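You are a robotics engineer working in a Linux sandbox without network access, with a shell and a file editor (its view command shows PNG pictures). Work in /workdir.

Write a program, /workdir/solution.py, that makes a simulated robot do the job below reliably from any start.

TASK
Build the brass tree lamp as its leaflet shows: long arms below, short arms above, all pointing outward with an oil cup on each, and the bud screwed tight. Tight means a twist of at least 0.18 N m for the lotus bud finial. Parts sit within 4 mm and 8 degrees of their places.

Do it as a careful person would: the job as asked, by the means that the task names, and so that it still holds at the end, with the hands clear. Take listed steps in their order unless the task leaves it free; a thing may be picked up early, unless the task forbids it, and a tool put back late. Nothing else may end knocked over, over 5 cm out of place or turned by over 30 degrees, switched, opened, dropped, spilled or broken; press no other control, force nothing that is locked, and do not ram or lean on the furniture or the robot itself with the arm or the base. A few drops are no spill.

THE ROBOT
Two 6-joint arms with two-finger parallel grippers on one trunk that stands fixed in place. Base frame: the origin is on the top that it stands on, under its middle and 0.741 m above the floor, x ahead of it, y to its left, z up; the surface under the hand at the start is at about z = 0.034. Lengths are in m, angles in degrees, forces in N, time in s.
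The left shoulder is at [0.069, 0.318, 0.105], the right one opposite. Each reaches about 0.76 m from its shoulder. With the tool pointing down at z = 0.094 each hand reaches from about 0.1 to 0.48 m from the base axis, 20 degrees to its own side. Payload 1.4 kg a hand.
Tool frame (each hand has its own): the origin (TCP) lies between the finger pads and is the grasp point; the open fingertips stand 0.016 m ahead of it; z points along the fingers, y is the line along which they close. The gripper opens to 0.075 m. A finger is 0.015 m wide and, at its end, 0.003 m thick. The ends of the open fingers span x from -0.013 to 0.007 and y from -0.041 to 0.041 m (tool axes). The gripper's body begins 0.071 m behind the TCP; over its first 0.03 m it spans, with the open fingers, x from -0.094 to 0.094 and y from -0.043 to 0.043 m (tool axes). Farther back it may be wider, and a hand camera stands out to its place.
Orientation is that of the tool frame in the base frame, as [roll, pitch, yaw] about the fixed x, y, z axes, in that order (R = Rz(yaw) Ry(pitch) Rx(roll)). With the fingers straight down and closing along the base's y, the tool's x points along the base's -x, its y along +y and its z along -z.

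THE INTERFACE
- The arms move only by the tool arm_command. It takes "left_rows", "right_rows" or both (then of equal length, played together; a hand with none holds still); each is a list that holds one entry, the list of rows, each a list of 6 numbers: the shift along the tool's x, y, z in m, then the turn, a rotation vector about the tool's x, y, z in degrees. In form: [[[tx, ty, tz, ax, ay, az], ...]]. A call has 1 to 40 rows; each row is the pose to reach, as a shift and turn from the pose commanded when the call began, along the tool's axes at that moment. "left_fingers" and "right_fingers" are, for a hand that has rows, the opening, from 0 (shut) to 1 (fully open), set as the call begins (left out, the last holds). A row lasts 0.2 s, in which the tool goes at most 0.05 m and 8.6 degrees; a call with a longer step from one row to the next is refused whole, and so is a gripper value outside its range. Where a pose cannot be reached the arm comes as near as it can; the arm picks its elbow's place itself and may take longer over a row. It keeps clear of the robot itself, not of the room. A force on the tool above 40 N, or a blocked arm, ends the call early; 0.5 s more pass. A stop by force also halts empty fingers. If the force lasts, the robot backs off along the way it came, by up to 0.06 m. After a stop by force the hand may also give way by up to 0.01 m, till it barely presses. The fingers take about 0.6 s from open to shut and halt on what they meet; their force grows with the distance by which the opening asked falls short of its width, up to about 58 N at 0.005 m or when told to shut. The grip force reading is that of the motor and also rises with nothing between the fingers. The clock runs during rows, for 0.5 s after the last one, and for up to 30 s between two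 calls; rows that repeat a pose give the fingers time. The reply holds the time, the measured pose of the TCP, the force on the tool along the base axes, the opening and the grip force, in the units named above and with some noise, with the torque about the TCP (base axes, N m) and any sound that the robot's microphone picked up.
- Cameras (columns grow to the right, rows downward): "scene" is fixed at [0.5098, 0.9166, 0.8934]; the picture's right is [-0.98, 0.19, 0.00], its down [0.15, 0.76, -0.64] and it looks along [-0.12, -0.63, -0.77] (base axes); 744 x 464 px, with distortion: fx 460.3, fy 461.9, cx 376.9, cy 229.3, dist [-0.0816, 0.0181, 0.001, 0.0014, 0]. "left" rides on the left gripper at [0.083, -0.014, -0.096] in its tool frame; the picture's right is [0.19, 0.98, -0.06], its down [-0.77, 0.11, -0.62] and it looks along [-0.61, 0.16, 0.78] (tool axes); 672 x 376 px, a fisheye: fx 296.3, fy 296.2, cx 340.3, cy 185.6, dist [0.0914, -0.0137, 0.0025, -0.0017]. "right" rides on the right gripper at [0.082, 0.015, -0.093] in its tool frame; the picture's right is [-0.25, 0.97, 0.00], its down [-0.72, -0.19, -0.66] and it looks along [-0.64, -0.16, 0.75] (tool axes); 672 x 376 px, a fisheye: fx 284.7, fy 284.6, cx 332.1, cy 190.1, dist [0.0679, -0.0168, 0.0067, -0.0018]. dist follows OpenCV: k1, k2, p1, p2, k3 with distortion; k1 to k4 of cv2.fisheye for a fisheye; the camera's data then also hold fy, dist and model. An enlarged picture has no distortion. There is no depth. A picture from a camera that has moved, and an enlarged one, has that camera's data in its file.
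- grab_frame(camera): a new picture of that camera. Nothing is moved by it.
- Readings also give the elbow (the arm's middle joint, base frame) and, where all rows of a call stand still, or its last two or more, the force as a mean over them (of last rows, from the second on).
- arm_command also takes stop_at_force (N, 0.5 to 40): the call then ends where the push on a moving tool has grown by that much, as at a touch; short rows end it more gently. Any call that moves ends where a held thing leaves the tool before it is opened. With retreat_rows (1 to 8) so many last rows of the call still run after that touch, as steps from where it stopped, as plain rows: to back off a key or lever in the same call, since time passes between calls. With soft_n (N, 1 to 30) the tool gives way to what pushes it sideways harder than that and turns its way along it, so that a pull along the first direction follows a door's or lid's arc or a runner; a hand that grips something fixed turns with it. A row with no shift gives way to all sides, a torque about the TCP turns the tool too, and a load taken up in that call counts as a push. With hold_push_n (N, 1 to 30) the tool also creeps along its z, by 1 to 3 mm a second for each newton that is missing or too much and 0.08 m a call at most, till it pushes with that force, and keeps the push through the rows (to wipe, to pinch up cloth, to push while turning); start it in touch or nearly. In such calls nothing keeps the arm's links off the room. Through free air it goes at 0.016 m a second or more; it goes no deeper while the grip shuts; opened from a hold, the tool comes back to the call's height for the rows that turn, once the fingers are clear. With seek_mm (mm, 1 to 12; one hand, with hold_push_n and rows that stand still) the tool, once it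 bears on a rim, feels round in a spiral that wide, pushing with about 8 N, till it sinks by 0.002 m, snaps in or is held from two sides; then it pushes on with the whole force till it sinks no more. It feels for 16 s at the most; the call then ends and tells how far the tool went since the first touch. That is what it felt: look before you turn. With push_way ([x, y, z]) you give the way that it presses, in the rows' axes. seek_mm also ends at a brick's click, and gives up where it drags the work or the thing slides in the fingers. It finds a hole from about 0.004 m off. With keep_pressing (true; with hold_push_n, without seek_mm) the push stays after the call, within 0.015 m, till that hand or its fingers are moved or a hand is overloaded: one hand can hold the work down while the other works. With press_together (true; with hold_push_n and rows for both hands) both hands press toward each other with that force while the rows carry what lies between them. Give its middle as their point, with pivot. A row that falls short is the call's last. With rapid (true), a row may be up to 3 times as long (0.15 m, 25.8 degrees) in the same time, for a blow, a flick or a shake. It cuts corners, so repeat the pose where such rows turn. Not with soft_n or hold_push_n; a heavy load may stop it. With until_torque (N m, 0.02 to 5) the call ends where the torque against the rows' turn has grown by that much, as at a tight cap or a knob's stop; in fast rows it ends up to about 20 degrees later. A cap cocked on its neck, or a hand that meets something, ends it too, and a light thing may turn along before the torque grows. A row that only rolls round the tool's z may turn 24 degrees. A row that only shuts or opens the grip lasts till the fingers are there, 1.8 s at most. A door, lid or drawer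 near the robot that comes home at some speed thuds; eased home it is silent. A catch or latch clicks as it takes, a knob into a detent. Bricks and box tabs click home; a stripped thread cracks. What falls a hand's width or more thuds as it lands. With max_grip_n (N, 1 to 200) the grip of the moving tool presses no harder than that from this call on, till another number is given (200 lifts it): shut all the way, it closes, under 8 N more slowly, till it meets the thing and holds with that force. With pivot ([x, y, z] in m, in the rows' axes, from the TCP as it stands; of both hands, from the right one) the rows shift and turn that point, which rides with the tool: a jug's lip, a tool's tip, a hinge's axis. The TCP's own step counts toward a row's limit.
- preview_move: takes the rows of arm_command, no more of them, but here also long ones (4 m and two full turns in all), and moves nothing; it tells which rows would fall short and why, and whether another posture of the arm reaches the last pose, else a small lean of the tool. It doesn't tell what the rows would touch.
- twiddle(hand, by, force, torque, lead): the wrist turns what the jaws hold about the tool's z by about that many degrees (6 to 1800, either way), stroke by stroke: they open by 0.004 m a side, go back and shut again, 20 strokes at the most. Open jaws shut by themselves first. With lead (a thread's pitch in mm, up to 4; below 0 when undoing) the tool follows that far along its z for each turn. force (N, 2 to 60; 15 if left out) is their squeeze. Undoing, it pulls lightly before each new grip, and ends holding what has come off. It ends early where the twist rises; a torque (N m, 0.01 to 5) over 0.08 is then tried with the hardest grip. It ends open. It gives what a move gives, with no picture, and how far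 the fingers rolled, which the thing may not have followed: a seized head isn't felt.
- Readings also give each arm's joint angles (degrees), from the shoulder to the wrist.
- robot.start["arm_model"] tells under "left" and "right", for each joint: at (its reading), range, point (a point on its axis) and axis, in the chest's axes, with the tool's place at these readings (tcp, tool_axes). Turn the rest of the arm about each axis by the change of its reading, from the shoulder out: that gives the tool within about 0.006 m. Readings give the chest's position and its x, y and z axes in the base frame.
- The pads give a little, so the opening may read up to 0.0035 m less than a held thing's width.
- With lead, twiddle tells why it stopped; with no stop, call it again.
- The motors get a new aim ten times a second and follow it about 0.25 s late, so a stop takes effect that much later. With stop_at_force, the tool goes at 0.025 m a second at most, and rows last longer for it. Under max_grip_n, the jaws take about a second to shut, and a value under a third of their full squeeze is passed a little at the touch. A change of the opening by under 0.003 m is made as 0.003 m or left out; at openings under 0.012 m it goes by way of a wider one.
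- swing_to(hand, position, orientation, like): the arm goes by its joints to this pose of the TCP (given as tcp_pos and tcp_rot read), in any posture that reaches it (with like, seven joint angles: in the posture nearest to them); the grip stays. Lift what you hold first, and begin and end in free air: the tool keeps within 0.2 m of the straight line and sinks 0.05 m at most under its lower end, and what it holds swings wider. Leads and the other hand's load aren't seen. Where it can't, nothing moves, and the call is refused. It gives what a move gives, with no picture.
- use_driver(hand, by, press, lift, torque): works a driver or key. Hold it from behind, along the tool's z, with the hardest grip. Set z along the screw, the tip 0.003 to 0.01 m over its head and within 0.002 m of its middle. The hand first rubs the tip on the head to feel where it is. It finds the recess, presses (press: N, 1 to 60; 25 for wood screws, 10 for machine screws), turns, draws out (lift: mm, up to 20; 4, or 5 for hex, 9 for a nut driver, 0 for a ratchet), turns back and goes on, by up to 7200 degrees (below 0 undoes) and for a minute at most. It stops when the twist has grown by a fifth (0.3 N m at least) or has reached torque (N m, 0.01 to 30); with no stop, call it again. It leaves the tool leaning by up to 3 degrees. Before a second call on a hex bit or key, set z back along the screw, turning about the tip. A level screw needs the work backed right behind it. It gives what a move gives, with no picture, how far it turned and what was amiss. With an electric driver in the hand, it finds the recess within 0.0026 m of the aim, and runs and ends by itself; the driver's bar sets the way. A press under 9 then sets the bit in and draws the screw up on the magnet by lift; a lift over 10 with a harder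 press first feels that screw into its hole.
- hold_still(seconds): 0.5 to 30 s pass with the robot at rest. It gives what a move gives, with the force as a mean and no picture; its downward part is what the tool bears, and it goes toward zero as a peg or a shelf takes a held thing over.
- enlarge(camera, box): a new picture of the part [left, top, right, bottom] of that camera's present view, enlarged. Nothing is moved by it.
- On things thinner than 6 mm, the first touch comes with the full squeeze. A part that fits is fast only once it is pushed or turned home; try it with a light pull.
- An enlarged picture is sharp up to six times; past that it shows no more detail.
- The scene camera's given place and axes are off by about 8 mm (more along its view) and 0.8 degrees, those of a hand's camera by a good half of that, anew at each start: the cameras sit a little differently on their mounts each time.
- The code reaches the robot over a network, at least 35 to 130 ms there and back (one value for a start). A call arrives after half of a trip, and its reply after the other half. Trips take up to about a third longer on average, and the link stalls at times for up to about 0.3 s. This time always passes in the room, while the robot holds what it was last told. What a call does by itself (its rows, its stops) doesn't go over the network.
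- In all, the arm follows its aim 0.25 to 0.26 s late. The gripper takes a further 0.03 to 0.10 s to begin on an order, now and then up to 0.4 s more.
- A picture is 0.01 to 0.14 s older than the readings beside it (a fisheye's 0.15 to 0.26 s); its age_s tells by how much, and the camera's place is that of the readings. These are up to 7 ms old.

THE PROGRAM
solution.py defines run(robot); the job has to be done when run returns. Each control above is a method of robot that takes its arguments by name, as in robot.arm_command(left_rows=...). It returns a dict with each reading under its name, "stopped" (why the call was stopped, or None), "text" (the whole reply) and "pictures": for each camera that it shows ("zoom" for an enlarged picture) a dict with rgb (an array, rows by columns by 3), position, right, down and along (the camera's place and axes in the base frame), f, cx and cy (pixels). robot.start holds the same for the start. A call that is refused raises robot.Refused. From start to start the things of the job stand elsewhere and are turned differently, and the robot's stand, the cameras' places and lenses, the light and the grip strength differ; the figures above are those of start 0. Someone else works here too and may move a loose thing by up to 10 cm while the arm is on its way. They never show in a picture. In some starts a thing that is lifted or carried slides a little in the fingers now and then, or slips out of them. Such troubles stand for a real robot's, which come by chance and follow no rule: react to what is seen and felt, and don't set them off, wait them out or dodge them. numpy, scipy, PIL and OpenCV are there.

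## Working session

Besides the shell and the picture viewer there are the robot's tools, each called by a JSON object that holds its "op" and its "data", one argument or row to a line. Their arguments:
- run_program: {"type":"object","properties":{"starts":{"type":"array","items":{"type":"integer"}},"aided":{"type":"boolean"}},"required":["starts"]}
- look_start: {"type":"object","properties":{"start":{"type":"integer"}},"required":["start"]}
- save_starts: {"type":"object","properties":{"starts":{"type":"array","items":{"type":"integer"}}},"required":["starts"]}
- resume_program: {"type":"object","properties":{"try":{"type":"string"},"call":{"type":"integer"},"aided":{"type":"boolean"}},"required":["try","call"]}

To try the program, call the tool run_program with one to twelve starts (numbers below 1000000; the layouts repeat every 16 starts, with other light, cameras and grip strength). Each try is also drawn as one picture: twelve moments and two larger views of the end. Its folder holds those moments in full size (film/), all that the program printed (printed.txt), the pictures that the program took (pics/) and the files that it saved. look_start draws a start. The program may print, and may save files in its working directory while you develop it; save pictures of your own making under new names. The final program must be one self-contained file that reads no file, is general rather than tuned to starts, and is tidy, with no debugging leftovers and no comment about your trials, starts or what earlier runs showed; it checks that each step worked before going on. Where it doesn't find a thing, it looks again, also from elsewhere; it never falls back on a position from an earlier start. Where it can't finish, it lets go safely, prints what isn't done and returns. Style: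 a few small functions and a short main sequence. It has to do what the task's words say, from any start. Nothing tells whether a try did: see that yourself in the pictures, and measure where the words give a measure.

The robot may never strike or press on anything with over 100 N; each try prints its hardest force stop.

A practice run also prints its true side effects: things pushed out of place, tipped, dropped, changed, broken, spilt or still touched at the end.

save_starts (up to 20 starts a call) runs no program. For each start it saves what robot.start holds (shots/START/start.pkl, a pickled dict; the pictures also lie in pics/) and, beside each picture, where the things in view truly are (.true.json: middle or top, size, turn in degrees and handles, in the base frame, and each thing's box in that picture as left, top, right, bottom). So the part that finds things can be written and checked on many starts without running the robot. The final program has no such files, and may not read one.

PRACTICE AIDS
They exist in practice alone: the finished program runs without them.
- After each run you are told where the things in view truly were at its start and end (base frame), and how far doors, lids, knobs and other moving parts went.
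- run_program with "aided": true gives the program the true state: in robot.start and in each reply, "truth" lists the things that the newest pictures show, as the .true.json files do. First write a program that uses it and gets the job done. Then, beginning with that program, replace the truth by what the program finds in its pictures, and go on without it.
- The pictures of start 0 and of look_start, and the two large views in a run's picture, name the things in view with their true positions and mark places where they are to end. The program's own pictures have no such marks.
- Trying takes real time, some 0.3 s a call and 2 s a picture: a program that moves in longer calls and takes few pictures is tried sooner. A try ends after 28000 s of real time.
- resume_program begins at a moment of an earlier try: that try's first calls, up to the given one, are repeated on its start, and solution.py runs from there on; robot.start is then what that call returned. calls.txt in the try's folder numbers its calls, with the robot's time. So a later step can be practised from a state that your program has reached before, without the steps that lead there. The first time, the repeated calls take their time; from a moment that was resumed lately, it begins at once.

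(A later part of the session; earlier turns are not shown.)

View /workdir/runs/002_start3/pics/000_scene.png

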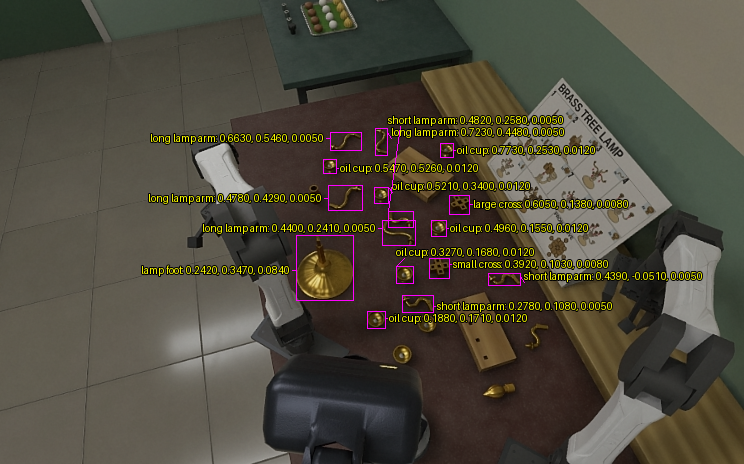

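```bash
cd /workdir; python3 - <<'E'
import json,numpy as np
for i in range(16):
    T={}
    for c in ['scene','left','right']:
        for t in json.load(open(f'/workdir/shots/{i}/pics/000_{c}.true.json'))['things']:
            T[(t['name'],tuple(t['centre']))]=t
    print('---',i)
    s=''
    for k,t in sorted(T.items()):
        c=np.array(t['centre'])
        dl=np.hypot(c[0]-.06,c[1]-.3); dr=np.hypot(c[0]-.06,c[1]+.3)
        nm={'lamp foot':'FOOT','large cross':'X','small cross':'x','long lamp arm':'L','short lamp arm':'s','oil cup':'c'}.get(t['name'],t['name'])
        s+=f"{nm}({c[0]:.2f},{c[1]:.2f},{c[2]:.3f} t{t['tilt']} {dl:.2f}/{dr:.2f}) "
        if nm=='FOOT': s+=str(t['size'])+str(t['yaw'])+str(t['foot_top_z'])
    print(s)
E
```

```text
--- 0
FOOT(0.32,0.35,0.085 t0 0.26/0.70) [0.141, 0.141, 0.172]19.0[-0.001, 0.171]X(0.41,0.59,0.009 t0 0.46/0.96) L(0.51,0.41,0.006 t86 0.47/0.84) L(0.62,0.16,0.006 t86 0.57/0.72) L(0.63,0.57,0.006 t86 0.63/1.04) L(0.74,0.24,0.006 t86 0.69/0.88) c(0.21,0.06,0.014 t0 0.29/0.38) c(0.36,0.14,0.014 t0 0.34/0.53) c(0.37,0.52,0.014 t0 0.38/0.88) c(0.42,0.19,0.014 t0 0.37/0.60) c(0.44,0.31,0.014 t0 0.38/0.71) c(0.47,0.22,0.014 t0 0.42/0.67) s(0.22,-0.17,0.006 t86 0.49/0.21) s(0.42,0.09,0.006 t86 0.42/0.53) s(0.54,0.10,0.006 t86 0.52/0.62) x(0.53,-0.02,0.009 t0 0.56/0.55) 
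--- 1
FOOT(0.28,0.34,0.087 t0 0.22/0.67) [0.156, 0.156, 0.192]165.0[-0.008, 0.183]X(0.42,-0.14,0.003 t0 0.57/0.39) L(0.46,0.04,0.000 t86 0.47/0.52) L(0.57,0.24,0.000 t86 0.52/0.75) L(0.62,0.11,0.000 t86 0.59/0.69) L(0.75,0.28,0.024 t6 0.69/0.90) c(0.10,-0.05,0.008 t0 0.35/0.25) c(0.35,0.08,0.008 t0 0.36/0.48) c(0.41,0.47,0.008 t0 0.39/0.85) c(0.50,0.14,0.008 t0 0.46/0.62) c(0.58,0.51,0.008 t0 0.56/0.96) c(0.66,0.51,0.008 t0 0.63/1.00) s(0.23,-0.00,0.000 t86 0.35/0.34) s(0.30,-0.21,0.000 t86 0.56/0.26) s(0.36,0.14,0.000 t86 0.34/0.53) x(0.22,0.13,0.003 t0 0.23/0.46) 
--- 2
FOOT(0.37,0.17,0.081 t0 0.34/0.56) [0.147, 0.147, 0.181]154.0[-0.009, 0.172]X(0.41,0.36,0.002 t0 0.36/0.75) L(0.25,0.42,-0.002 t86 0.23/0.74) L(0.48,0.23,-0.002 t86 0.42/0.67) L(0.57,0.51,-0.002 t86 0.55/0.96) L(0.75,0.38,-0.002 t86 0.69/0.97) c(0.11,0.10,0.006 t0 0.21/0.40) c(0.14,0.23,0.006 t0 0.11/0.54) c(0.30,-0.22,0.006 t0 0.57/0.25) c(0.38,0.52,0.006 t0 0.39/0.88) c(0.52,0.36,0.006 t0 0.47/0.81) c(0.56,0.58,0.006 t0 0.58/1.01) s(0.36,-0.19,-0.001 t86 0.57/0.32) s(0.51,0.12,-0.001 t86 0.48/0.62) s(0.54,0.01,-0.001 t86 0.56/0.57) x(0.29,0.30,0.002 t0 0.23/0.65) 
--- 3
FOOT(0.24,0.35,0.084 t0 0.19/0.67) [0.142, 0.142, 0.174]81.0[-0.003, 0.171]X(0.60,0.14,0.008 t0 0.57/0.70) L(0.44,0.24,0.005 t86 0.38/0.66) L(0.48,0.43,0.005 t86 0.44/0.84) L(0.66,0.55,0.005 t86 0.65/1.04) L(0.72,0.45,0.005 t86 0.68/1.00) c(0.19,0.17,0.012 t0 0.18/0.49) c(0.33,0.17,0.012 t0 0.30/0.54) c(0.50,0.15,0.012 t0 0.46/0.63) c(0.52,0.34,0.012 t0 0.46/0.79) c(0.55,0.53,0.012 t0 0.54/0.96) c(0.77,0.25,0.012 t0 0.71/0.90) s(0.28,0.11,0.005 t86 0.29/0.46) s(0.44,-0.05,0.005 t86 0.52/0.45) s(0.48,0.26,0.005 t86 0.42/0.70) x(0.39,0.10,0.008 t0 0.39/0.52) 
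--- 4
FOOT(0.30,0.09,0.089 t0 0.32/0.46) [0.162, 0.162, 0.198]-100.0[-0.01, 0.188]X(0.32,-0.03,0.002 t0 0.43/0.37) L(0.20,0.35,-0.001 t86 0.15/0.66) L(0.21,0.18,-0.001 t86 0.19/0.50) L(0.34,0.20,-0.001 t86 0.30/0.57) L(0.53,0.21,-0.001 t86 0.48/0.70) c(0.11,0.06,0.007 t0 0.24/0.36) c(0.21,0.49,0.007 t0 0.25/0.81) c(0.22,0.39,0.007 t0 0.18/0.71) c(0.28,-0.23,0.007 t0 0.57/0.23) c(0.51,0.06,0.007 t0 0.51/0.57) c(0.56,0.29,0.007 t0 0.50/0.77) s(0.31,-0.12,-0.001 t86 0.48/0.31) s(0.40,-0.33,-0.001 t86 0.72/0.35) s(0.44,-0.12,0.028 t2 0.57/0.42) x(0.50,0.50,0.002 t0 0.48/0.91) 
--- 5
FOOT(0.36,0.15,0.078 t0 0.34/0.54) [0.139, 0.139, 0.171]-143.0[-0.007, 0.164]X(0.56,0.41,0.003 t0 0.51/0.87) L(0.45,0.20,0.000 t86 0.40/0.63) L(0.52,0.08,0.000 t86 0.51/0.59) L(0.56,0.34,0.000 t86 0.50/0.81) L(0.60,0.52,0.000 t86 0.58/0.98) c(0.16,0.03,0.007 t0 0.29/0.34) c(0.18,0.27,0.007 t0 0.13/0.58) c(0.35,-0.02,0.007 t0 0.43/0.40) c(0.43,0.34,0.007 t0 0.37/0.74) c(0.70,0.44,0.007 t0 0.66/0.98) c(0.77,0.35,0.007 t0 0.71/0.96) s(0.29,-0.21,0.000 t86 0.56/0.24) s(0.38,-0.17,0.000 t86 0.56/0.34) s(0.45,-0.06,0.000 t86 0.53/0.46) x(0.08,0.17,0.003 t0 0.13/0.47) 
--- 6
FOOT(0.26,0.36,0.085 t0 0.20/0.68) [0.151, 0.151, 0.186]64.0[-0.007, 0.178]X(0.47,0.18,0.004 t0 0.43/0.64) L(0.51,0.47,0.001 t86 0.49/0.90) L(0.55,0.07,0.001 t86 0.54/0.61) L(0.58,0.25,0.024 t6 0.52/0.76) L(0.82,0.42,0.001 t86 0.77/1.05) c(0.15,0.24,0.009 t0 0.11/0.55) c(0.40,0.07,0.009 t0 0.41/0.50) c(0.41,0.22,0.009 t0 0.36/0.63) c(0.56,0.33,0.009 t0 0.50/0.81) c(0.57,0.56,0.009 t0 0.58/1.01) c(0.74,0.46,0.009 t0 0.70/1.02) s(0.17,-0.03,0.001 t86 0.34/0.30) s(0.21,0.19,0.001 t86 0.19/0.51) s(0.41,-0.11,0.001 t86 0.54/0.40) x(0.37,0.46,0.004 t0 0.34/0.82) 
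--- 7
FOOT(0.40,0.21,0.079 t0 0.35/0.61) [0.144, 0.144, 0.177]-50.0[-0.009, 0.168]X(0.46,0.54,0.002 t0 0.46/0.93) L(0.35,0.57,-0.001 t86 0.40/0.92) L(0.56,0.26,-0.001 t86 0.50/0.75) L(0.74,0.26,-0.001 t86 0.68/0.88) c(0.06,-0.09,0.006 t0 0.39/0.21) c(0.22,0.09,0.006 t0 0.26/0.42) c(0.22,0.35,0.006 t0 0.17/0.67) c(0.27,0.23,0.006 t0 0.22/0.57) c(0.33,0.35,0.006 t0 0.27/0.70) c(0.38,0.39,0.006 t0 0.33/0.76) c(0.60,0.15,0.006 t0 0.57/0.70) s(0.20,-0.12,-0.001 t86 0.44/0.22) s(0.35,-0.20,-0.001 t86 0.58/0.31) s(0.46,-0.04,-0.001 t86 0.52/0.48) x(0.49,0.39,0.002 t0 0.44/0.81) 
--- 8
FOOT(0.38,0.23,0.084 t0 0.33/0.62) [0.151, 0.151, 0.186]-116.0[-0.009, 0.177]X(0.48,0.35,0.002 t0 0.42/0.77) L(0.45,0.44,-0.001 t86 0.41/0.83) L(0.60,0.20,-0.001 t86 0.55/0.74) L(0.64,0.35,0.026 t2 0.59/0.87) L(0.82,0.34,-0.001 t86 0.76/0.99) c(0.19,0.16,0.007 t0 0.19/0.48) c(0.23,0.24,0.007 t0 0.18/0.57) c(0.42,0.64,0.007 t0 0.49/1.00) c(0.46,0.10,0.007 t0 0.45/0.57) c(0.59,0.56,0.007 t0 0.59/1.01) c(0.66,0.53,0.007 t0 0.64/1.02) s(0.17,-0.16,-0.001 t86 0.48/0.17) s(0.18,-0.04,-0.001 t86 0.36/0.28) s(0.35,-0.15,-0.001 t86 0.54/0.33) x(0.52,0.16,0.002 t0 0.48/0.65) 
--- 9
FOOT(0.38,0.18,0.080 t0 0.34/0.58) [0.141, 0.141, 0.173]-124.0[-0.007, 0.166]X(0.37,0.35,0.003 t0 0.31/0.72) L(0.45,0.52,0.000 t86 0.44/0.91) L(0.59,0.39,0.000 t86 0.54/0.87) L(0.67,0.18,0.000 t86 0.62/0.78) L(0.75,0.33,0.000 t86 0.69/0.93) c(0.05,0.14,0.008 t0 0.16/0.44) c(0.28,0.28,0.008 t0 0.23/0.62) c(0.32,0.41,0.008 t0 0.28/0.76) c(0.44,0.28,0.008 t0 0.38/0.69) c(0.55,0.10,0.008 t0 0.53/0.63) c(0.61,0.53,0.008 t0 0.60/1.00) s(0.10,-0.16,0.001 t86 0.46/0.15) s(0.34,-0.12,0.001 t86 0.51/0.33) s(0.46,-0.04,0.001 t86 0.53/0.48) x(0.27,0.09,0.003 t0 0.30/0.44) 
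--- 10
FOOT(0.41,-0.08,0.085 t0 0.52/0.41) [0.152, 0.152, 0.186]39.0[-0.009, 0.178]X(0.53,-0.15,0.003 t0 0.65/0.50) L(0.16,-0.18,-0.001 t86 0.49/0.16) L(0.19,0.27,-0.001 t86 0.13/0.58) L(0.36,0.23,-0.001 t86 0.31/0.61) L(0.48,0.08,-0.001 t86 0.47/0.57) c(-0.00,-0.11,0.008 t0 0.42/0.20) c(0.10,0.03,0.008 t0 0.28/0.33) c(0.17,0.03,0.008 t0 0.29/0.35) c(0.24,-0.02,0.008 t0 0.37/0.34) c(0.35,-0.29,0.008 t0 0.66/0.29) c(0.59,-0.51,0.008 t0 0.97/0.57) s(0.23,-0.26,-0.001 t86 0.59/0.17) s(0.43,-0.33,-0.001 t86 0.73/0.38) s(0.68,-0.25,-0.001 t86 0.83/0.62) x(0.28,-0.32,0.003 t0 0.66/0.23) 
--- 11
FOOT(0.36,0.18,0.083 t0 0.32/0.57) [0.151, 0.151, 0.186]-122.0[-0.009, 0.176]X(0.65,0.54,0.002 t0 0.64/1.02) L(0.50,0.12,-0.002 t86 0.48/0.61) L(0.54,0.54,-0.002 t86 0.54/0.97) L(0.61,0.10,-0.002 t86 0.59/0.68) L(0.62,0.34,0.022 t6 0.57/0.86) c(0.14,0.10,0.007 t0 0.21/0.41) c(0.16,0.04,0.007 t0 0.27/0.36) c(0.16,0.18,0.007 t0 0.15/0.49) c(0.47,0.33,0.007 t0 0.41/0.75) c(0.49,0.02,0.007 t0 0.52/0.54) c(0.50,0.25,0.007 t0 0.45/0.71) c(0.58,0.43,0.007 t0 0.54/0.90) s(0.19,-0.02,-0.001 t86 0.35/0.30) s(0.31,-0.14,-0.001 t86 0.50/0.30) x(0.30,0.37,0.002 t0 0.25/0.71) 
--- 12
FOOT(0.36,-0.12,0.081 t0 0.52/0.35) [0.145, 0.145, 0.178]-91.0[-0.008, 0.17]X(0.20,-0.00,0.002 t0 0.33/0.33) L(0.27,0.22,-0.001 t86 0.23/0.56) L(0.33,0.09,-0.001 t86 0.34/0.47) L(0.35,0.02,-0.001 t86 0.40/0.43) L(0.52,-0.08,-0.001 t86 0.60/0.51) c(0.03,0.15,0.007 t0 0.15/0.45) c(0.13,0.06,0.007 t0 0.25/0.37) c(0.25,0.07,0.007 t0 0.30/0.41) c(0.26,-0.29,0.007 t0 0.62/0.20) c(0.33,-0.30,0.007 t0 0.66/0.27) c(0.49,-0.20,0.007 t0 0.66/0.44) s(0.18,-0.42,0.000 t86 0.73/0.17) s(0.23,-0.11,0.000 t86 0.44/0.26) s(0.30,-0.39,0.000 t86 0.73/0.26) x(0.15,-0.15,0.002 t0 0.46/0.17) 
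--- 13
FOOT(0.39,0.17,0.086 t0 0.35/0.57) [0.151, 0.151, 0.186]-130.0[-0.007, 0.179]X(0.73,0.47,0.004 t0 0.69/1.02) L(0.37,0.38,0.001 t86 0.32/0.75) L(0.52,0.13,0.001 t86 0.49/0.63) L(0.56,0.24,0.001 t86 0.50/0.73) L(0.56,0.44,0.001 t86 0.52/0.89) c(0.12,0.18,0.009 t0 0.14/0.48) c(0.15,0.23,0.009 t0 0.11/0.54) c(0.41,0.43,0.009 t0 0.37/0.81) c(0.46,0.55,0.009 t0 0.48/0.94) c(0.48,0.05,0.009 t0 0.49/0.55) c(0.61,0.06,0.009 t0 0.60/0.66) s(0.27,-0.22,0.001 t86 0.56/0.22) s(0.39,-0.14,0.001 t86 0.55/0.36) s(0.43,0.01,0.001 t86 0.47/0.48) x(0.58,0.55,0.004 t0 0.57/0.99) 
--- 14
FOOT(0.40,0.25,0.086 t0 0.34/0.65) [0.156, 0.156, 0.192]103.0[-0.01, 0.182]X(0.15,0.36,0.002 t0 0.11/0.66) L(0.25,0.64,-0.002 t86 0.39/0.96) L(0.45,0.41,0.023 t1 0.41/0.81) L(0.49,0.65,-0.002 t86 0.55/1.04) L(0.56,0.50,-0.002 t86 0.54/0.95) c(0.04,0.15,0.007 t0 0.15/0.45) c(0.18,0.46,0.007 t0 0.20/0.77) c(0.26,0.08,0.007 t0 0.30/0.43) c(0.30,0.44,0.007 t0 0.28/0.78) c(0.32,0.52,0.007 t0 0.34/0.86) c(0.37,0.12,0.007 t0 0.36/0.53) s(0.12,-0.08,-0.002 t86 0.38/0.23) s(0.26,-0.21,-0.002 t86 0.55/0.21) s(0.52,0.23,-0.002 t86 0.47/0.70) x(0.24,0.36,0.002 t0 0.19/0.69) 
--- 15
FOOT(0.41,0.20,0.094 t0 0.36/0.61) [0.159, 0.159, 0.195]-132.0[-0.004, 0.191]X(0.31,0.43,0.008 t0 0.28/0.77) L(0.30,0.18,0.005 t86 0.27/0.54) L(0.63,0.13,0.005 t86 0.59/0.71) L(0.64,0.30,0.030 t6 0.58/0.84) L(0.71,0.55,0.005 t86 0.70/1.07) c(0.28,0.07,0.013 t0 0.32/0.43) c(0.38,0.33,0.013 t0 0.32/0.71) c(0.44,0.05,0.013 t0 0.45/0.51) c(0.51,0.34,0.013 t0 0.45/0.78) c(0.52,0.02,0.013 t0 0.54/0.56) c(0.54,0.48,0.013 t0 0.51/0.92) s(0.18,-0.13,0.005 t86 0.45/0.21) s(0.20,0.09,0.005 t86 0.25/0.41) s(0.28,0.24,0.005 t86 0.22/0.59) x(0.44,-0.06,0.008 t0 0.52/0.45) 
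```

```bash
cd /workdir; cat > solution.py <<'E'
import time, numpy as np, os, sys
def run(robot):
    print(os.getcwd(), sys.version, os.cpu_count())
    print([a for a in dir(robot) if not a.startswith('_')])
    def T(f,**k):
        t=time.time(); r=f(**k); print(k if len(str(k))<100 else '', 'dt',round(time.time()-t,2), list(r['pictures'].keys()), r.get('time_s')); return r
    boxes=[[100,90,220,200],[170,30,290,140],[150,140,270,250],[200,90,320,200],[370,215,450,305],[370,355,415,400],[255,360,310,415],[390,322,420,352],[280,305,310,337],[428,210,468,240],[285,158,325,218]]
    for b in boxes:
        r=T(robot.enlarge,camera='scene',box=b)
    print(r['text']); print({k:(v if k!='rgb' else v.shape) for k,v in r['pictures']['zoom'].items()}); print(r.get('truth'))
    r=T(robot.grab_frame,camera='left'); print(r['text'])
    r=T(robot.arm_command,left_rows=[[[0,0,-0.02*i,0,0,0] for i in range(1,6)]]); print(r['text']); print(r.keys()); print(r.get('truth'))
    r=T(robot.preview_move,left_rows=[[[0,0,-0.2*i,0,0,0] for i in range(1,6)]]); print(r['text']); print(r.keys())
    r=T(robot.hold_still,seconds=1); print(r['text'])
    r=T(robot.enlarge,camera='left',box=[240,250,340,340]); print({k:(v if k!='rgb' else v.shape) for k,v in r['pictures']['zoom'].items()})
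    r=T(robot.enlarge,camera='left',box=[136,0,536,376]); print({k:(v if k!='rgb' else v.shape) for k,v in r['pictures']['zoom'].items()})
    r=T(robot.enlarge,camera='scene',box=[0,0,744,464]); print({k:(v if k!='rgb' else v.shape) for k,v in r['pictures']['zoom'].items()})
E
```

```text
(no output)
```

{"op": "run_program", "data": {
  "starts": [0],
  "aided": true
}}

```text
start 0: the program ran to its end; ended at 5 s after 18 calls; force stops 0; side effects: none; picture: runs/003_start0/film.png
truly, at the start (base frame, m): lamp foot middle [0.319, 0.349, 0.085], turned 19.0 degrees; large cross middle [0.415, 0.595, 0.009], turned 20.0 degrees; long lamp arm middle [0.628, 0.572, 0.006], turned 69.0 degrees; oil cup middle [0.475, 0.224, 0.014], turned -151.0 degrees; long lamp arm middle [0.616, 0.156, 0.006], turned 148.0 degrees; oil cup middle [0.417, 0.186, 0.014], turned -111.0 degrees; long lamp arm middle [0.745, 0.245, 0.006], turned -116.0 degrees; oil cup middle [0.373, 0.519, 0.014], turned -30.0 degrees; long lamp arm middle [0.513, 0.407, 0.006], turned -26.0 degrees; oil cup middle [0.437, 0.307, 0.014], turned 30.0 degrees; small cross middle [0.526, -0.016, 0.009], turned 84.0 degrees; short lamp arm middle [0.536, 0.101, 0.006], turned -119.0 degrees; oil cup middle [0.358, 0.135, 0.014], turned 150.0 degrees; short lamp arm middle [0.417, 0.088, 0.006], turned -34.0 degrees; oil cup middle [0.207, 0.055, 0.014], turned -95.0 degrees; short lamp arm middle [0.218, -0.166, 0.006], turned 58.0 degrees
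truly, at the end (base frame, m): lamp foot middle [0.319, 0.349, 0.085], turned 19.0 degrees; large cross middle [0.415, 0.595, 0.009], turned 20.0 degrees; long lamp arm middle [0.628, 0.572, 0.006], turned 69.0 degrees; oil cup middle [0.475, 0.224, 0.014], turned -151.0 degrees; long lamp arm middle [0.616, 0.156, 0.006], turned 148.0 degrees; oil cup middle [0.417, 0.186, 0.014], turned -111.0 degrees; long lamp arm middle [0.745, 0.245, 0.006], turned -116.0 degrees; oil cup middle [0.373, 0.519, 0.014], turned -30.0 degrees; long lamp arm middle [0.513, 0.407, 0.006], turned -26.0 degrees; oil cup middle [0.437, 0.307, 0.014], turned 30.0 degrees; small cross middle [0.526, -0.016, 0.009], turned 84.0 degrees; short lamp arm middle [0.536, 0.101, 0.006], turned -119.0 degrees; oil cup middle [0.358, 0.135, 0.014], turned 150.0 degrees; short lamp arm middle [0.417, 0.088, 0.006], turned -34.0 degrees; oil cup middle [0.207, 0.055, 0.014], turned -95.0 degrees; short lamp arm middle [0.218, -0.166, 0.006], turned 58.0 degrees
'foot_top_z': [-0.001, 0.029]}, {'name': 'short lamp arm', 'centre': [0.417, 0.088, 0.006], 'size': [0.065, 0.02, 0.057], 'yaw': -34.0, 'tilt': 86, 'foot_top_z': [-0.007, 0.02]}, {'name': 'oil cup', 'centre': [0.207, 0.055, 0.014], 'size': [0.039, 0.037, 0.03], 'yaw': -95.0, 'tilt': 0, 'foot_top_z': [-0.001, 0.029]}, {'name': 'short lamp arm', 'centre': [0.218, -0.166, 0.006], 'size': [0.065, 0.02, 0.057], 'yaw': 58.0, 'tilt': 86, 'foot_top_z': [-0.007, 0.02]}]
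 dt 0.13 [] None
left hand would fall short: row 1, 2, 3, 4, 5 (row 1: joint 4 at its end (1 is at the shoulder); short by 0.199 m and 0.0 degrees; no clear posture reaches the last pose from here)
dict_keys(['stopped', 'text', 'left hand would fall short', 'truth', 'pictures'])
{'seconds': 1} dt 0.56 [] 4.8
time_s: 4.8
left_tcp_pos: [0.1934, 0.6363, 0.1601]
left_tcp_rot: [176.8, 1.0, -179.8]
left_ft_force: [-0.7, -0.1, -0.5]
left_mean force: [-0.14, -0.54, -0.65]
left_torque: [0.1, -0.06, -0.01]
left_opening: 0.075
left_grip_force: 0.1
left_joint angles: [-61.9, 22.2, 0.0, 69.8, 84.7, 90.6, -61.7]
left_elbow: [0.1159, 0.406, 0.3489]
right_tcp_pos: [0.398, -0.2972, 0.1311]
right_tcp_rot: [179.7, 0.1, 179.9]
right_ft_force: [-0.7, 0.4, 0.5]
right_mean force: [0.04, 0.24, -0.04]
right_torque: [0.01, 0.02, 0.0]
right_opening: 0.075
right_grip_force: 0.0
right_joint angles: [0.3, 24.8, 0.0, 72.9, 82.2, 89.7, 0.4]
right_elbow: [0.191, -0.299, 0.3451]
chest position: [-0.0001, 0.0001, 0.105]
chest axes: [[1.0, 0.0, 0.0], [0.0, 1.0, 0.0], [0.0, 0.0, 1.0]]
{'camera': 'left', 'box': [240, 250, 340, 340]} dt 0.55 ['zoom'] None
{'position': array([0.1083, 0.6174, 0.2526]), 'right': array([-0.1921,  0.9757,  0.1049]), 'down': array([0.7615, 0.0808, 0.6431]), 'along': array([ 0.619 ,  0.2035, -0.7585]), 'f': 1799.2, 'cx': 673.5, 'cy': -380.7, 'age_s': 0.224, 'rgb': (672, 672, 3)}
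{'camera': 'left', 'box': [136, 0, 536, 376]} dt 0.53 ['zoom'] None
{'position': array([0.1083, 0.6174, 0.2526]), 'right': array([-0.1921,  0.9757,  0.1049]), 'down': array([0.7615, 0.0808, 0.6431]), 'along': array([ 0.619 ,  0.2035, -0.7585]), 'f': 385.8, 'cx': 345.4, 'cy': 330.7, 'age_s': 0.231, 'rgb': (672, 672, 3)}
{'camera': 'scene', 'box': [0, 0, 744, 464]} dt 0.45 ['zoom'] None
{'position': array([0.5098, 0.9166, 0.8934]), 'right': array([-0.9819,  0.1894,  0.    ]), 'down': array([ 0.1458,  0.7558, -0.6384]), 'along': array([-0.1209, -0.6269, -0.7697]), 'f': 428.0, 'cx': 378.7, 'cy': 228.9, 'age_s': 0.031, 'rgb': (462, 744, 3)}
```

```bash
cd /workdir/runs/003_start0; ls . pics film; cut -c1-400 printed.txt | head -80; cat calls.txt
```

```text
.:
calls.txt
film
film.png
pics
printed.txt
solution.py

film:
00_0s.png
01_0s.png
02_0s.png
03_5s.png
04_5s.png
05_5s.png
06_5s.png
07_5s.png
08_5s.png
09_5s.png
10_5s.png
11_5s.png

pics:
000_left.json
000_left.png
000_right.json
000_right.png
000_scene.json
000_scene.png
001_zoom.json
001_zoom.png
002_zoom.json
002_zoom.png
003_zoom.json
003_zoom.png
004_zoom.json
004_zoom.png
005_zoom.json
005_zoom.png
006_zoom.json
006_zoom.png
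007_zoom.json
007_zoom.png
008_zoom.json
008_zoom.png
009_zoom.json
009_zoom.png
010_zoom.json
010_zoom.png
011_zoom.json
011_zoom.png
012_left.json
012_left.png
016_zoom.json
016_zoom.png
017_zoom.json
017_zoom.png
019_zoom.json
019_zoom.png
/workdir/runs/003_start0 3.13.15 (main, Aug  5 2026, 12:25:43) [GCC 15.3.0] 2
['Refused', 'start']
{'camera': 'scene', 'box': [100, 90, 220, 200]} dt 0.43 ['zoom'] None
{'camera': 'scene', 'box': [170, 30, 290, 140]} dt 0.37 ['zoom'] None
{'camera': 'scene', 'box': [150, 140, 270, 250]} dt 0.35 ['zoom'] None
{'camera': 'scene', 'box': [200, 90, 320, 200]} dt 0.36 ['zoom'] None
{'camera': 'scene', 'box': [370, 215, 450, 305]} dt 0.36 ['zoom'] None
{'camera': 'scene', 'box': [370, 355, 415, 400]} dt 0.36 ['zoom'] None
{'camera': 'scene', 'box': [255, 360, 310, 415]} dt 0.34 ['zoom'] None
{'camera': 'scene', 'box': [390, 322, 420, 352]} dt 0.35 ['zoom'] None
{'camera': 'scene', 'box': [280, 305, 310, 337]} dt 0.35 ['zoom'] None
{'camera': 'scene', 'box': [428, 210, 468, 240]} dt 0.33 ['zoom'] None
{'camera': 'scene', 'box': [285, 158, 325, 218]} dt 0.35 ['zoom'] None
7.67 times; it has an f, cx and cy of its own
{'position': array([0.5098, 0.9166, 0.8934]), 'right': array([-0.9819,  0.1894,  0.    ]), 'down': array([ 0.1458,  0.7558, -0.6384]), 'along': array([-0.1209, -0.6269, -0.7697]), 'f': 3528.8, 'cx': 925.6, 'cy': 547.9, 'age_s': 0.052, 'rgb': (462, 744, 3)}
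[{'name': 'lamp foot', 'centre': [0.319, 0.349, 0.085], 'size': [0.141, 0.141, 0.172], 'yaw': 19.0, 'tilt': 0, 'foot_top_z': [-0.001, 0.171]}, {'name': 'large cross', 'centre': [0.415, 0.595, 0.009], 'size': [0.051, 0.051, 0.021], 'yaw': 20.0, 'tilt': 0, 'foot_top_z': [-0.001, 0.019]}, {'name': 'long lamp arm', 'centre': [0.628, 0.572, 0.006], 'size': [0.097, 0.02, 0.057], 'yaw': 69.0, 'tilt': 86,
{'camera': 'left'} dt 0.49 ['left'] None
taken
 dt 0.58 [] 3.0
time_s: 3.0
left_tcp_pos: [0.1934, 0.6363, 0.1601]
left_tcp_rot: [176.8, 1.0, -179.8]
left_ft_force: [-0.7, -0.4, 0.0]
left_torque: [0.16, -0.04, 0.02]
left_opening: 0.075
left_grip_force: 0.1
left_joint angles: [-61.9, 22.2, 0.0, 69.8, 84.7, 90.6, -61.7]
left_elbow: [0.1159, 0.406, 0.3489]
left hand out of reach, approached as far as the arm can: row 4 (row 4: joint 4 at its end (1 is at the shoulder); short by 0.021 m and 0.0 degrees)
right_tcp_pos: [0.398, -0.2972, 0.1311]
right_tcp_rot: [179.7, 0.1, 179.9]
right_ft_force: [0.4, 0.1, 1.3]
right_torque: [-0.02, -0.01, 0.02]
right_opening: 0.075
right_grip_force: 0.1
right_joint angles: [0.3, 24.8, 0.0, 72.9, 82.2, 89.7, 0.4]
right_elbow: [0.191, -0.299, 0.3451]
left joints allow a turn about the tool's z of: [50.0, -10.0]
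chest position: [-0.0001, 0.0001, 0.105]
chest axes: [[1.0, 0.0, 0.0], [0.0, 1.0, 0.0], [0.0, 0.0, 1.0]]
dict_keys(['stopped', 'text', 'time_s', 'left_tcp_pos', 'left_tcp_rot', 'left_ft_force', 'left_torque', 'left_opening', 'left_grip_force', 'left_joint angles', 'left_elbow', 'left hand out of reach, approached as far as the arm can', 'right_tcp_pos', 'right_tcp_rot', 'right_ft_force', 'right_torque', 'right_opening', 'right_grip_force', 'right_joint angles', 'right_elbow', "left joints allow a tur
[{'name': 'lamp foot', 'centre': [0.319, 0.349, 0.085], 'size': [0.141, 0.141, 0.172], 'yaw': 19.0, 'tilt': 0, 'foot_top_z': [-0.001, 0.171]}, {'name': 'large cross', 'centre': [0.415, 0.595, 0.009], 'size': [0.051, 0.051, 0.021], 'yaw': 20.0, 'tilt': 0, 'foot_top_z': [-0.001, 0.019]}, {'name': 'long lamp arm', 'centre': [0.628, 0.572, 0.006], 'size': [0.097, 0.02, 0.057], 'yaw': 69.0, 'tilt': 86,
 dt 0.13 [] None
left hand would fall short: row 1, 2, 3, 4, 5 (row 1: joint 4 at its end (1 is at the shoulder); short by 0.199 m and 0.0 degrees; no clear posture reaches the last pose from here)
dict_keys(['stopped', 'text', 'left hand would fall short', 'truth', 'pictures'])
{'seconds': 1} dt 0.56 [] 4.8
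time_s: 4.8
left_tcp_pos: [0.1934, 0.6363, 0.1601]
left_tcp_rot: [176.8, 1.0, -179.8]
left_ft_force: [-0.7, -0.1, -0.5]
left_mean force: [-0.14, -0.54, -0.65]
left_torque: [0.1, -0.06, -0.01]
left_opening: 0.075
left_grip_force: 0.1
left_joint angles: [-61.9, 22.2, 0.0, 69.8, 84.7, 90.6, -61.7]
left_elbow: [0.1159, 0.406, 0.3489]
right_tcp_pos: [0.398, -0.2972, 0.1311]
right_tcp_rot: [179.7, 0.1, 179.9]
right_ft_force: [-0.7, 0.4, 0.5]
right_mean force: [0.04, 0.24, -0.04]
right_torque: [0.01, 0.02, 0.0]
right_opening: 0.075
right_grip_force: 0.0
right_joint angles: [0.3, 24.8, 0.0, 72.9, 82.2, 89.7, 0.4]
right_elbow: [0.191, -0.299, 0.3451]
chest position: [-0.0001, 0.0001, 0.105]
chest axes: [[1.0, 0.0, 0.0], [0.0, 1.0, 0.0], [0.0, 0.0, 1.0]]
{'camera': 'left', 'box': [240, 250, 340, 340]} dt 0.55 ['zoom'] None
{'position': array([0.1083, 0.6174, 0.2526]), 'right': array([-0.1921,  0.9757,  0.1049]), 'down': array([0.7615, 0.0808, 0.6431]), 'along': array([ 0.619 ,  0.2035, -0.7585]), 'f': 1799.2, 'cx': 673.5, 'cy': -380.7, 'age_s': 0.224, 'rgb': (672, 672, 3)}
{'camera': 'left', 'box': [136, 0, 536, 376]} dt 0.53 ['zoom'] None
{'position': array([0.1083, 0.6174, 0.2526]), 'right': array([-0.1921,  0.9757,  0.1049]), 'down': array([0.7615, 0.0808, 0.6431]), 'along': array([ 0.619 ,  0.2035, -0.7585]), 'f': 385.8, 'cx': 345.4, 'cy': 330.7, 'age_s': 0.231, 'rgb': (672, 672, 3)}
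{'camera': 'scene', 'box': [0, 0, 744, 464]} dt 0.45 ['zoom'] None
{'position': array([0.5098, 0.9166, 0.8934]), 'right': array([-0.9819,  0.1894,  0.    ]), 'down': array([ 0.1458,  0.7558, -0.6384]), 'along': array([-0.1209, -0.6269, -0.7697]), 'f': 428.0, 'cx': 378.7, 'cy': 228.9, 'age_s': 0.031, 'rgb': (462, 744, 3)}
1 0.1 s enlarge
2 0.2 s enlarge
3 0.4 s enlarge
4 0.5 s enlarge
5 0.7 s enlarge
6 0.8 s enlarge
7 0.9 s enlarge
8 1.1 s enlarge
9 1.2 s enlarge
10 1.3 s enlarge
11 1.5 s enlarge
12 1.6 s grab_frame
13 3.0 s arm_command
14 3.2 s preview_move
15 4.8 s hold_still
16 4.9 s enlarge
17 5.1 s enlarge
18 5.2 s enlarge
```

View /workdir/runs/003_start0/film.png

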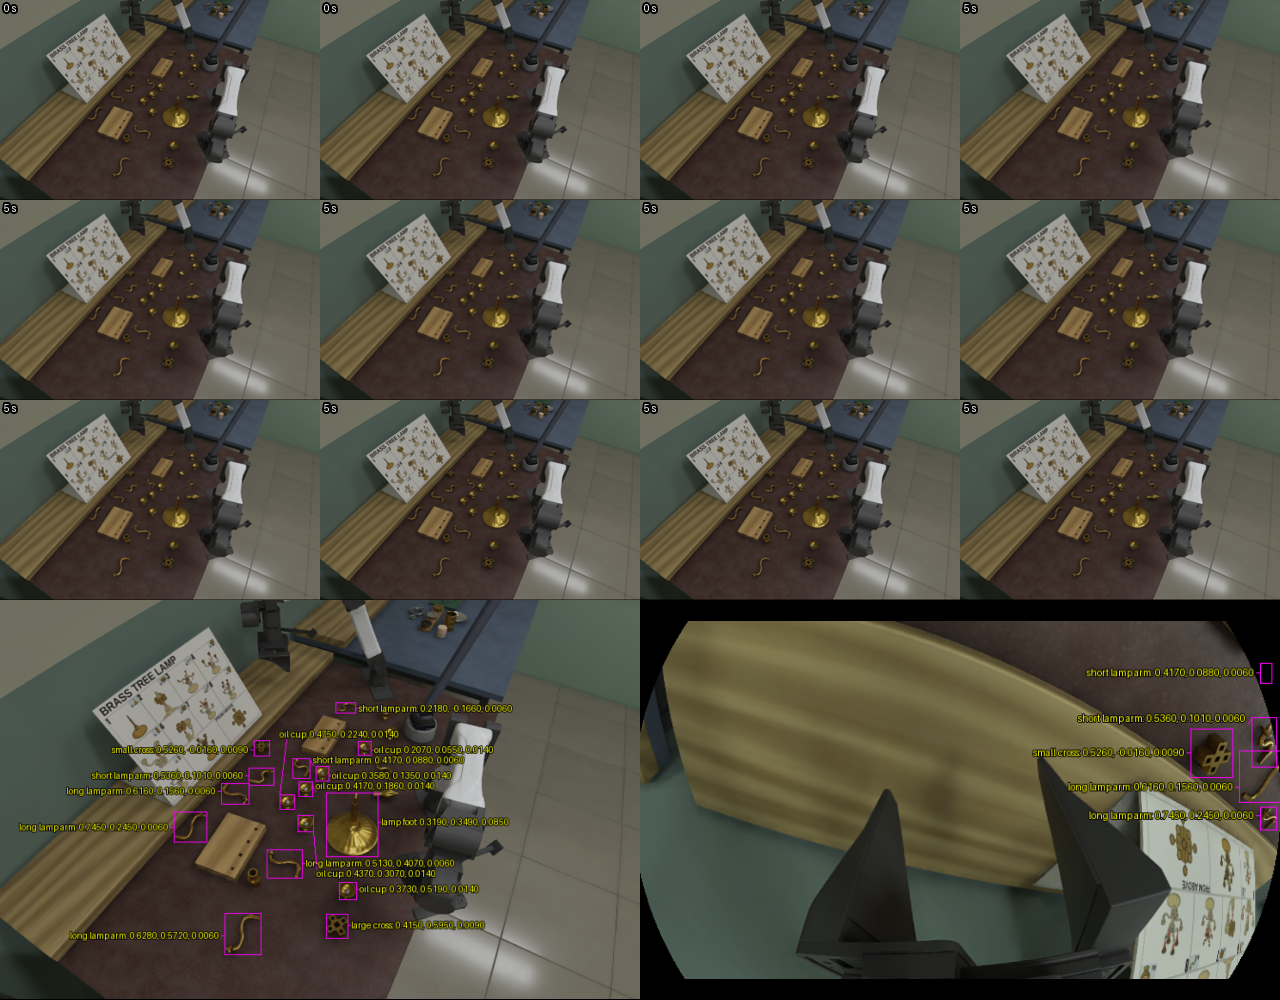

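```bash
cd /workdir; cat > mont.py <<'E'
import sys,cv2,numpy as np
def mont(files,out,cols=2,w=700,h=None,label=True):
    ims=[cv2.imread(f) if isinstance(f,str) else f for f in files]
    h=h or int(max(w*i.shape[0]/i.shape[1] for i in ims))
    t=[]
    for f,i in zip(files,ims):
        s=min(w/i.shape[1],h/i.shape[0]); j=cv2.resize(i,None,fx=s,fy=s,interpolation=cv2.INTER_AREA if s<1 else cv2.INTER_CUBIC)[:h,:w]
        c=np.zeros((h,w,3),np.uint8); c[:j.shape[0],:j.shape[1]]=j
        if label and isinstance(f,str): cv2.putText(c,f.split('/')[-1][:-4],(3,14),0,0.5,(0,255,255),1)
        t.append(c)
    while len(t)%cols: t.append(np.zeros((h,w,3),np.uint8))
    cv2.imwrite(out,np.vstack([np.hstack(t[k:k+cols]) for k in range(0,len(t),cols)]))
if __name__=='__main__':
    mont(sys.argv[3:],'/workdir/view/m.png',int(sys.argv[1]),int(sys.argv[2]))
E
python3 mont.py 2 744 runs/003_start0/pics/00[1-4]_zoom.png; cp view/m.png view/a.png;  python3 mont.py 2 744 runs/003_start0/pics/00[5-9]_zoom.png runs/003_start0/pics/010_zoom.png
```

```text
(no output)
```

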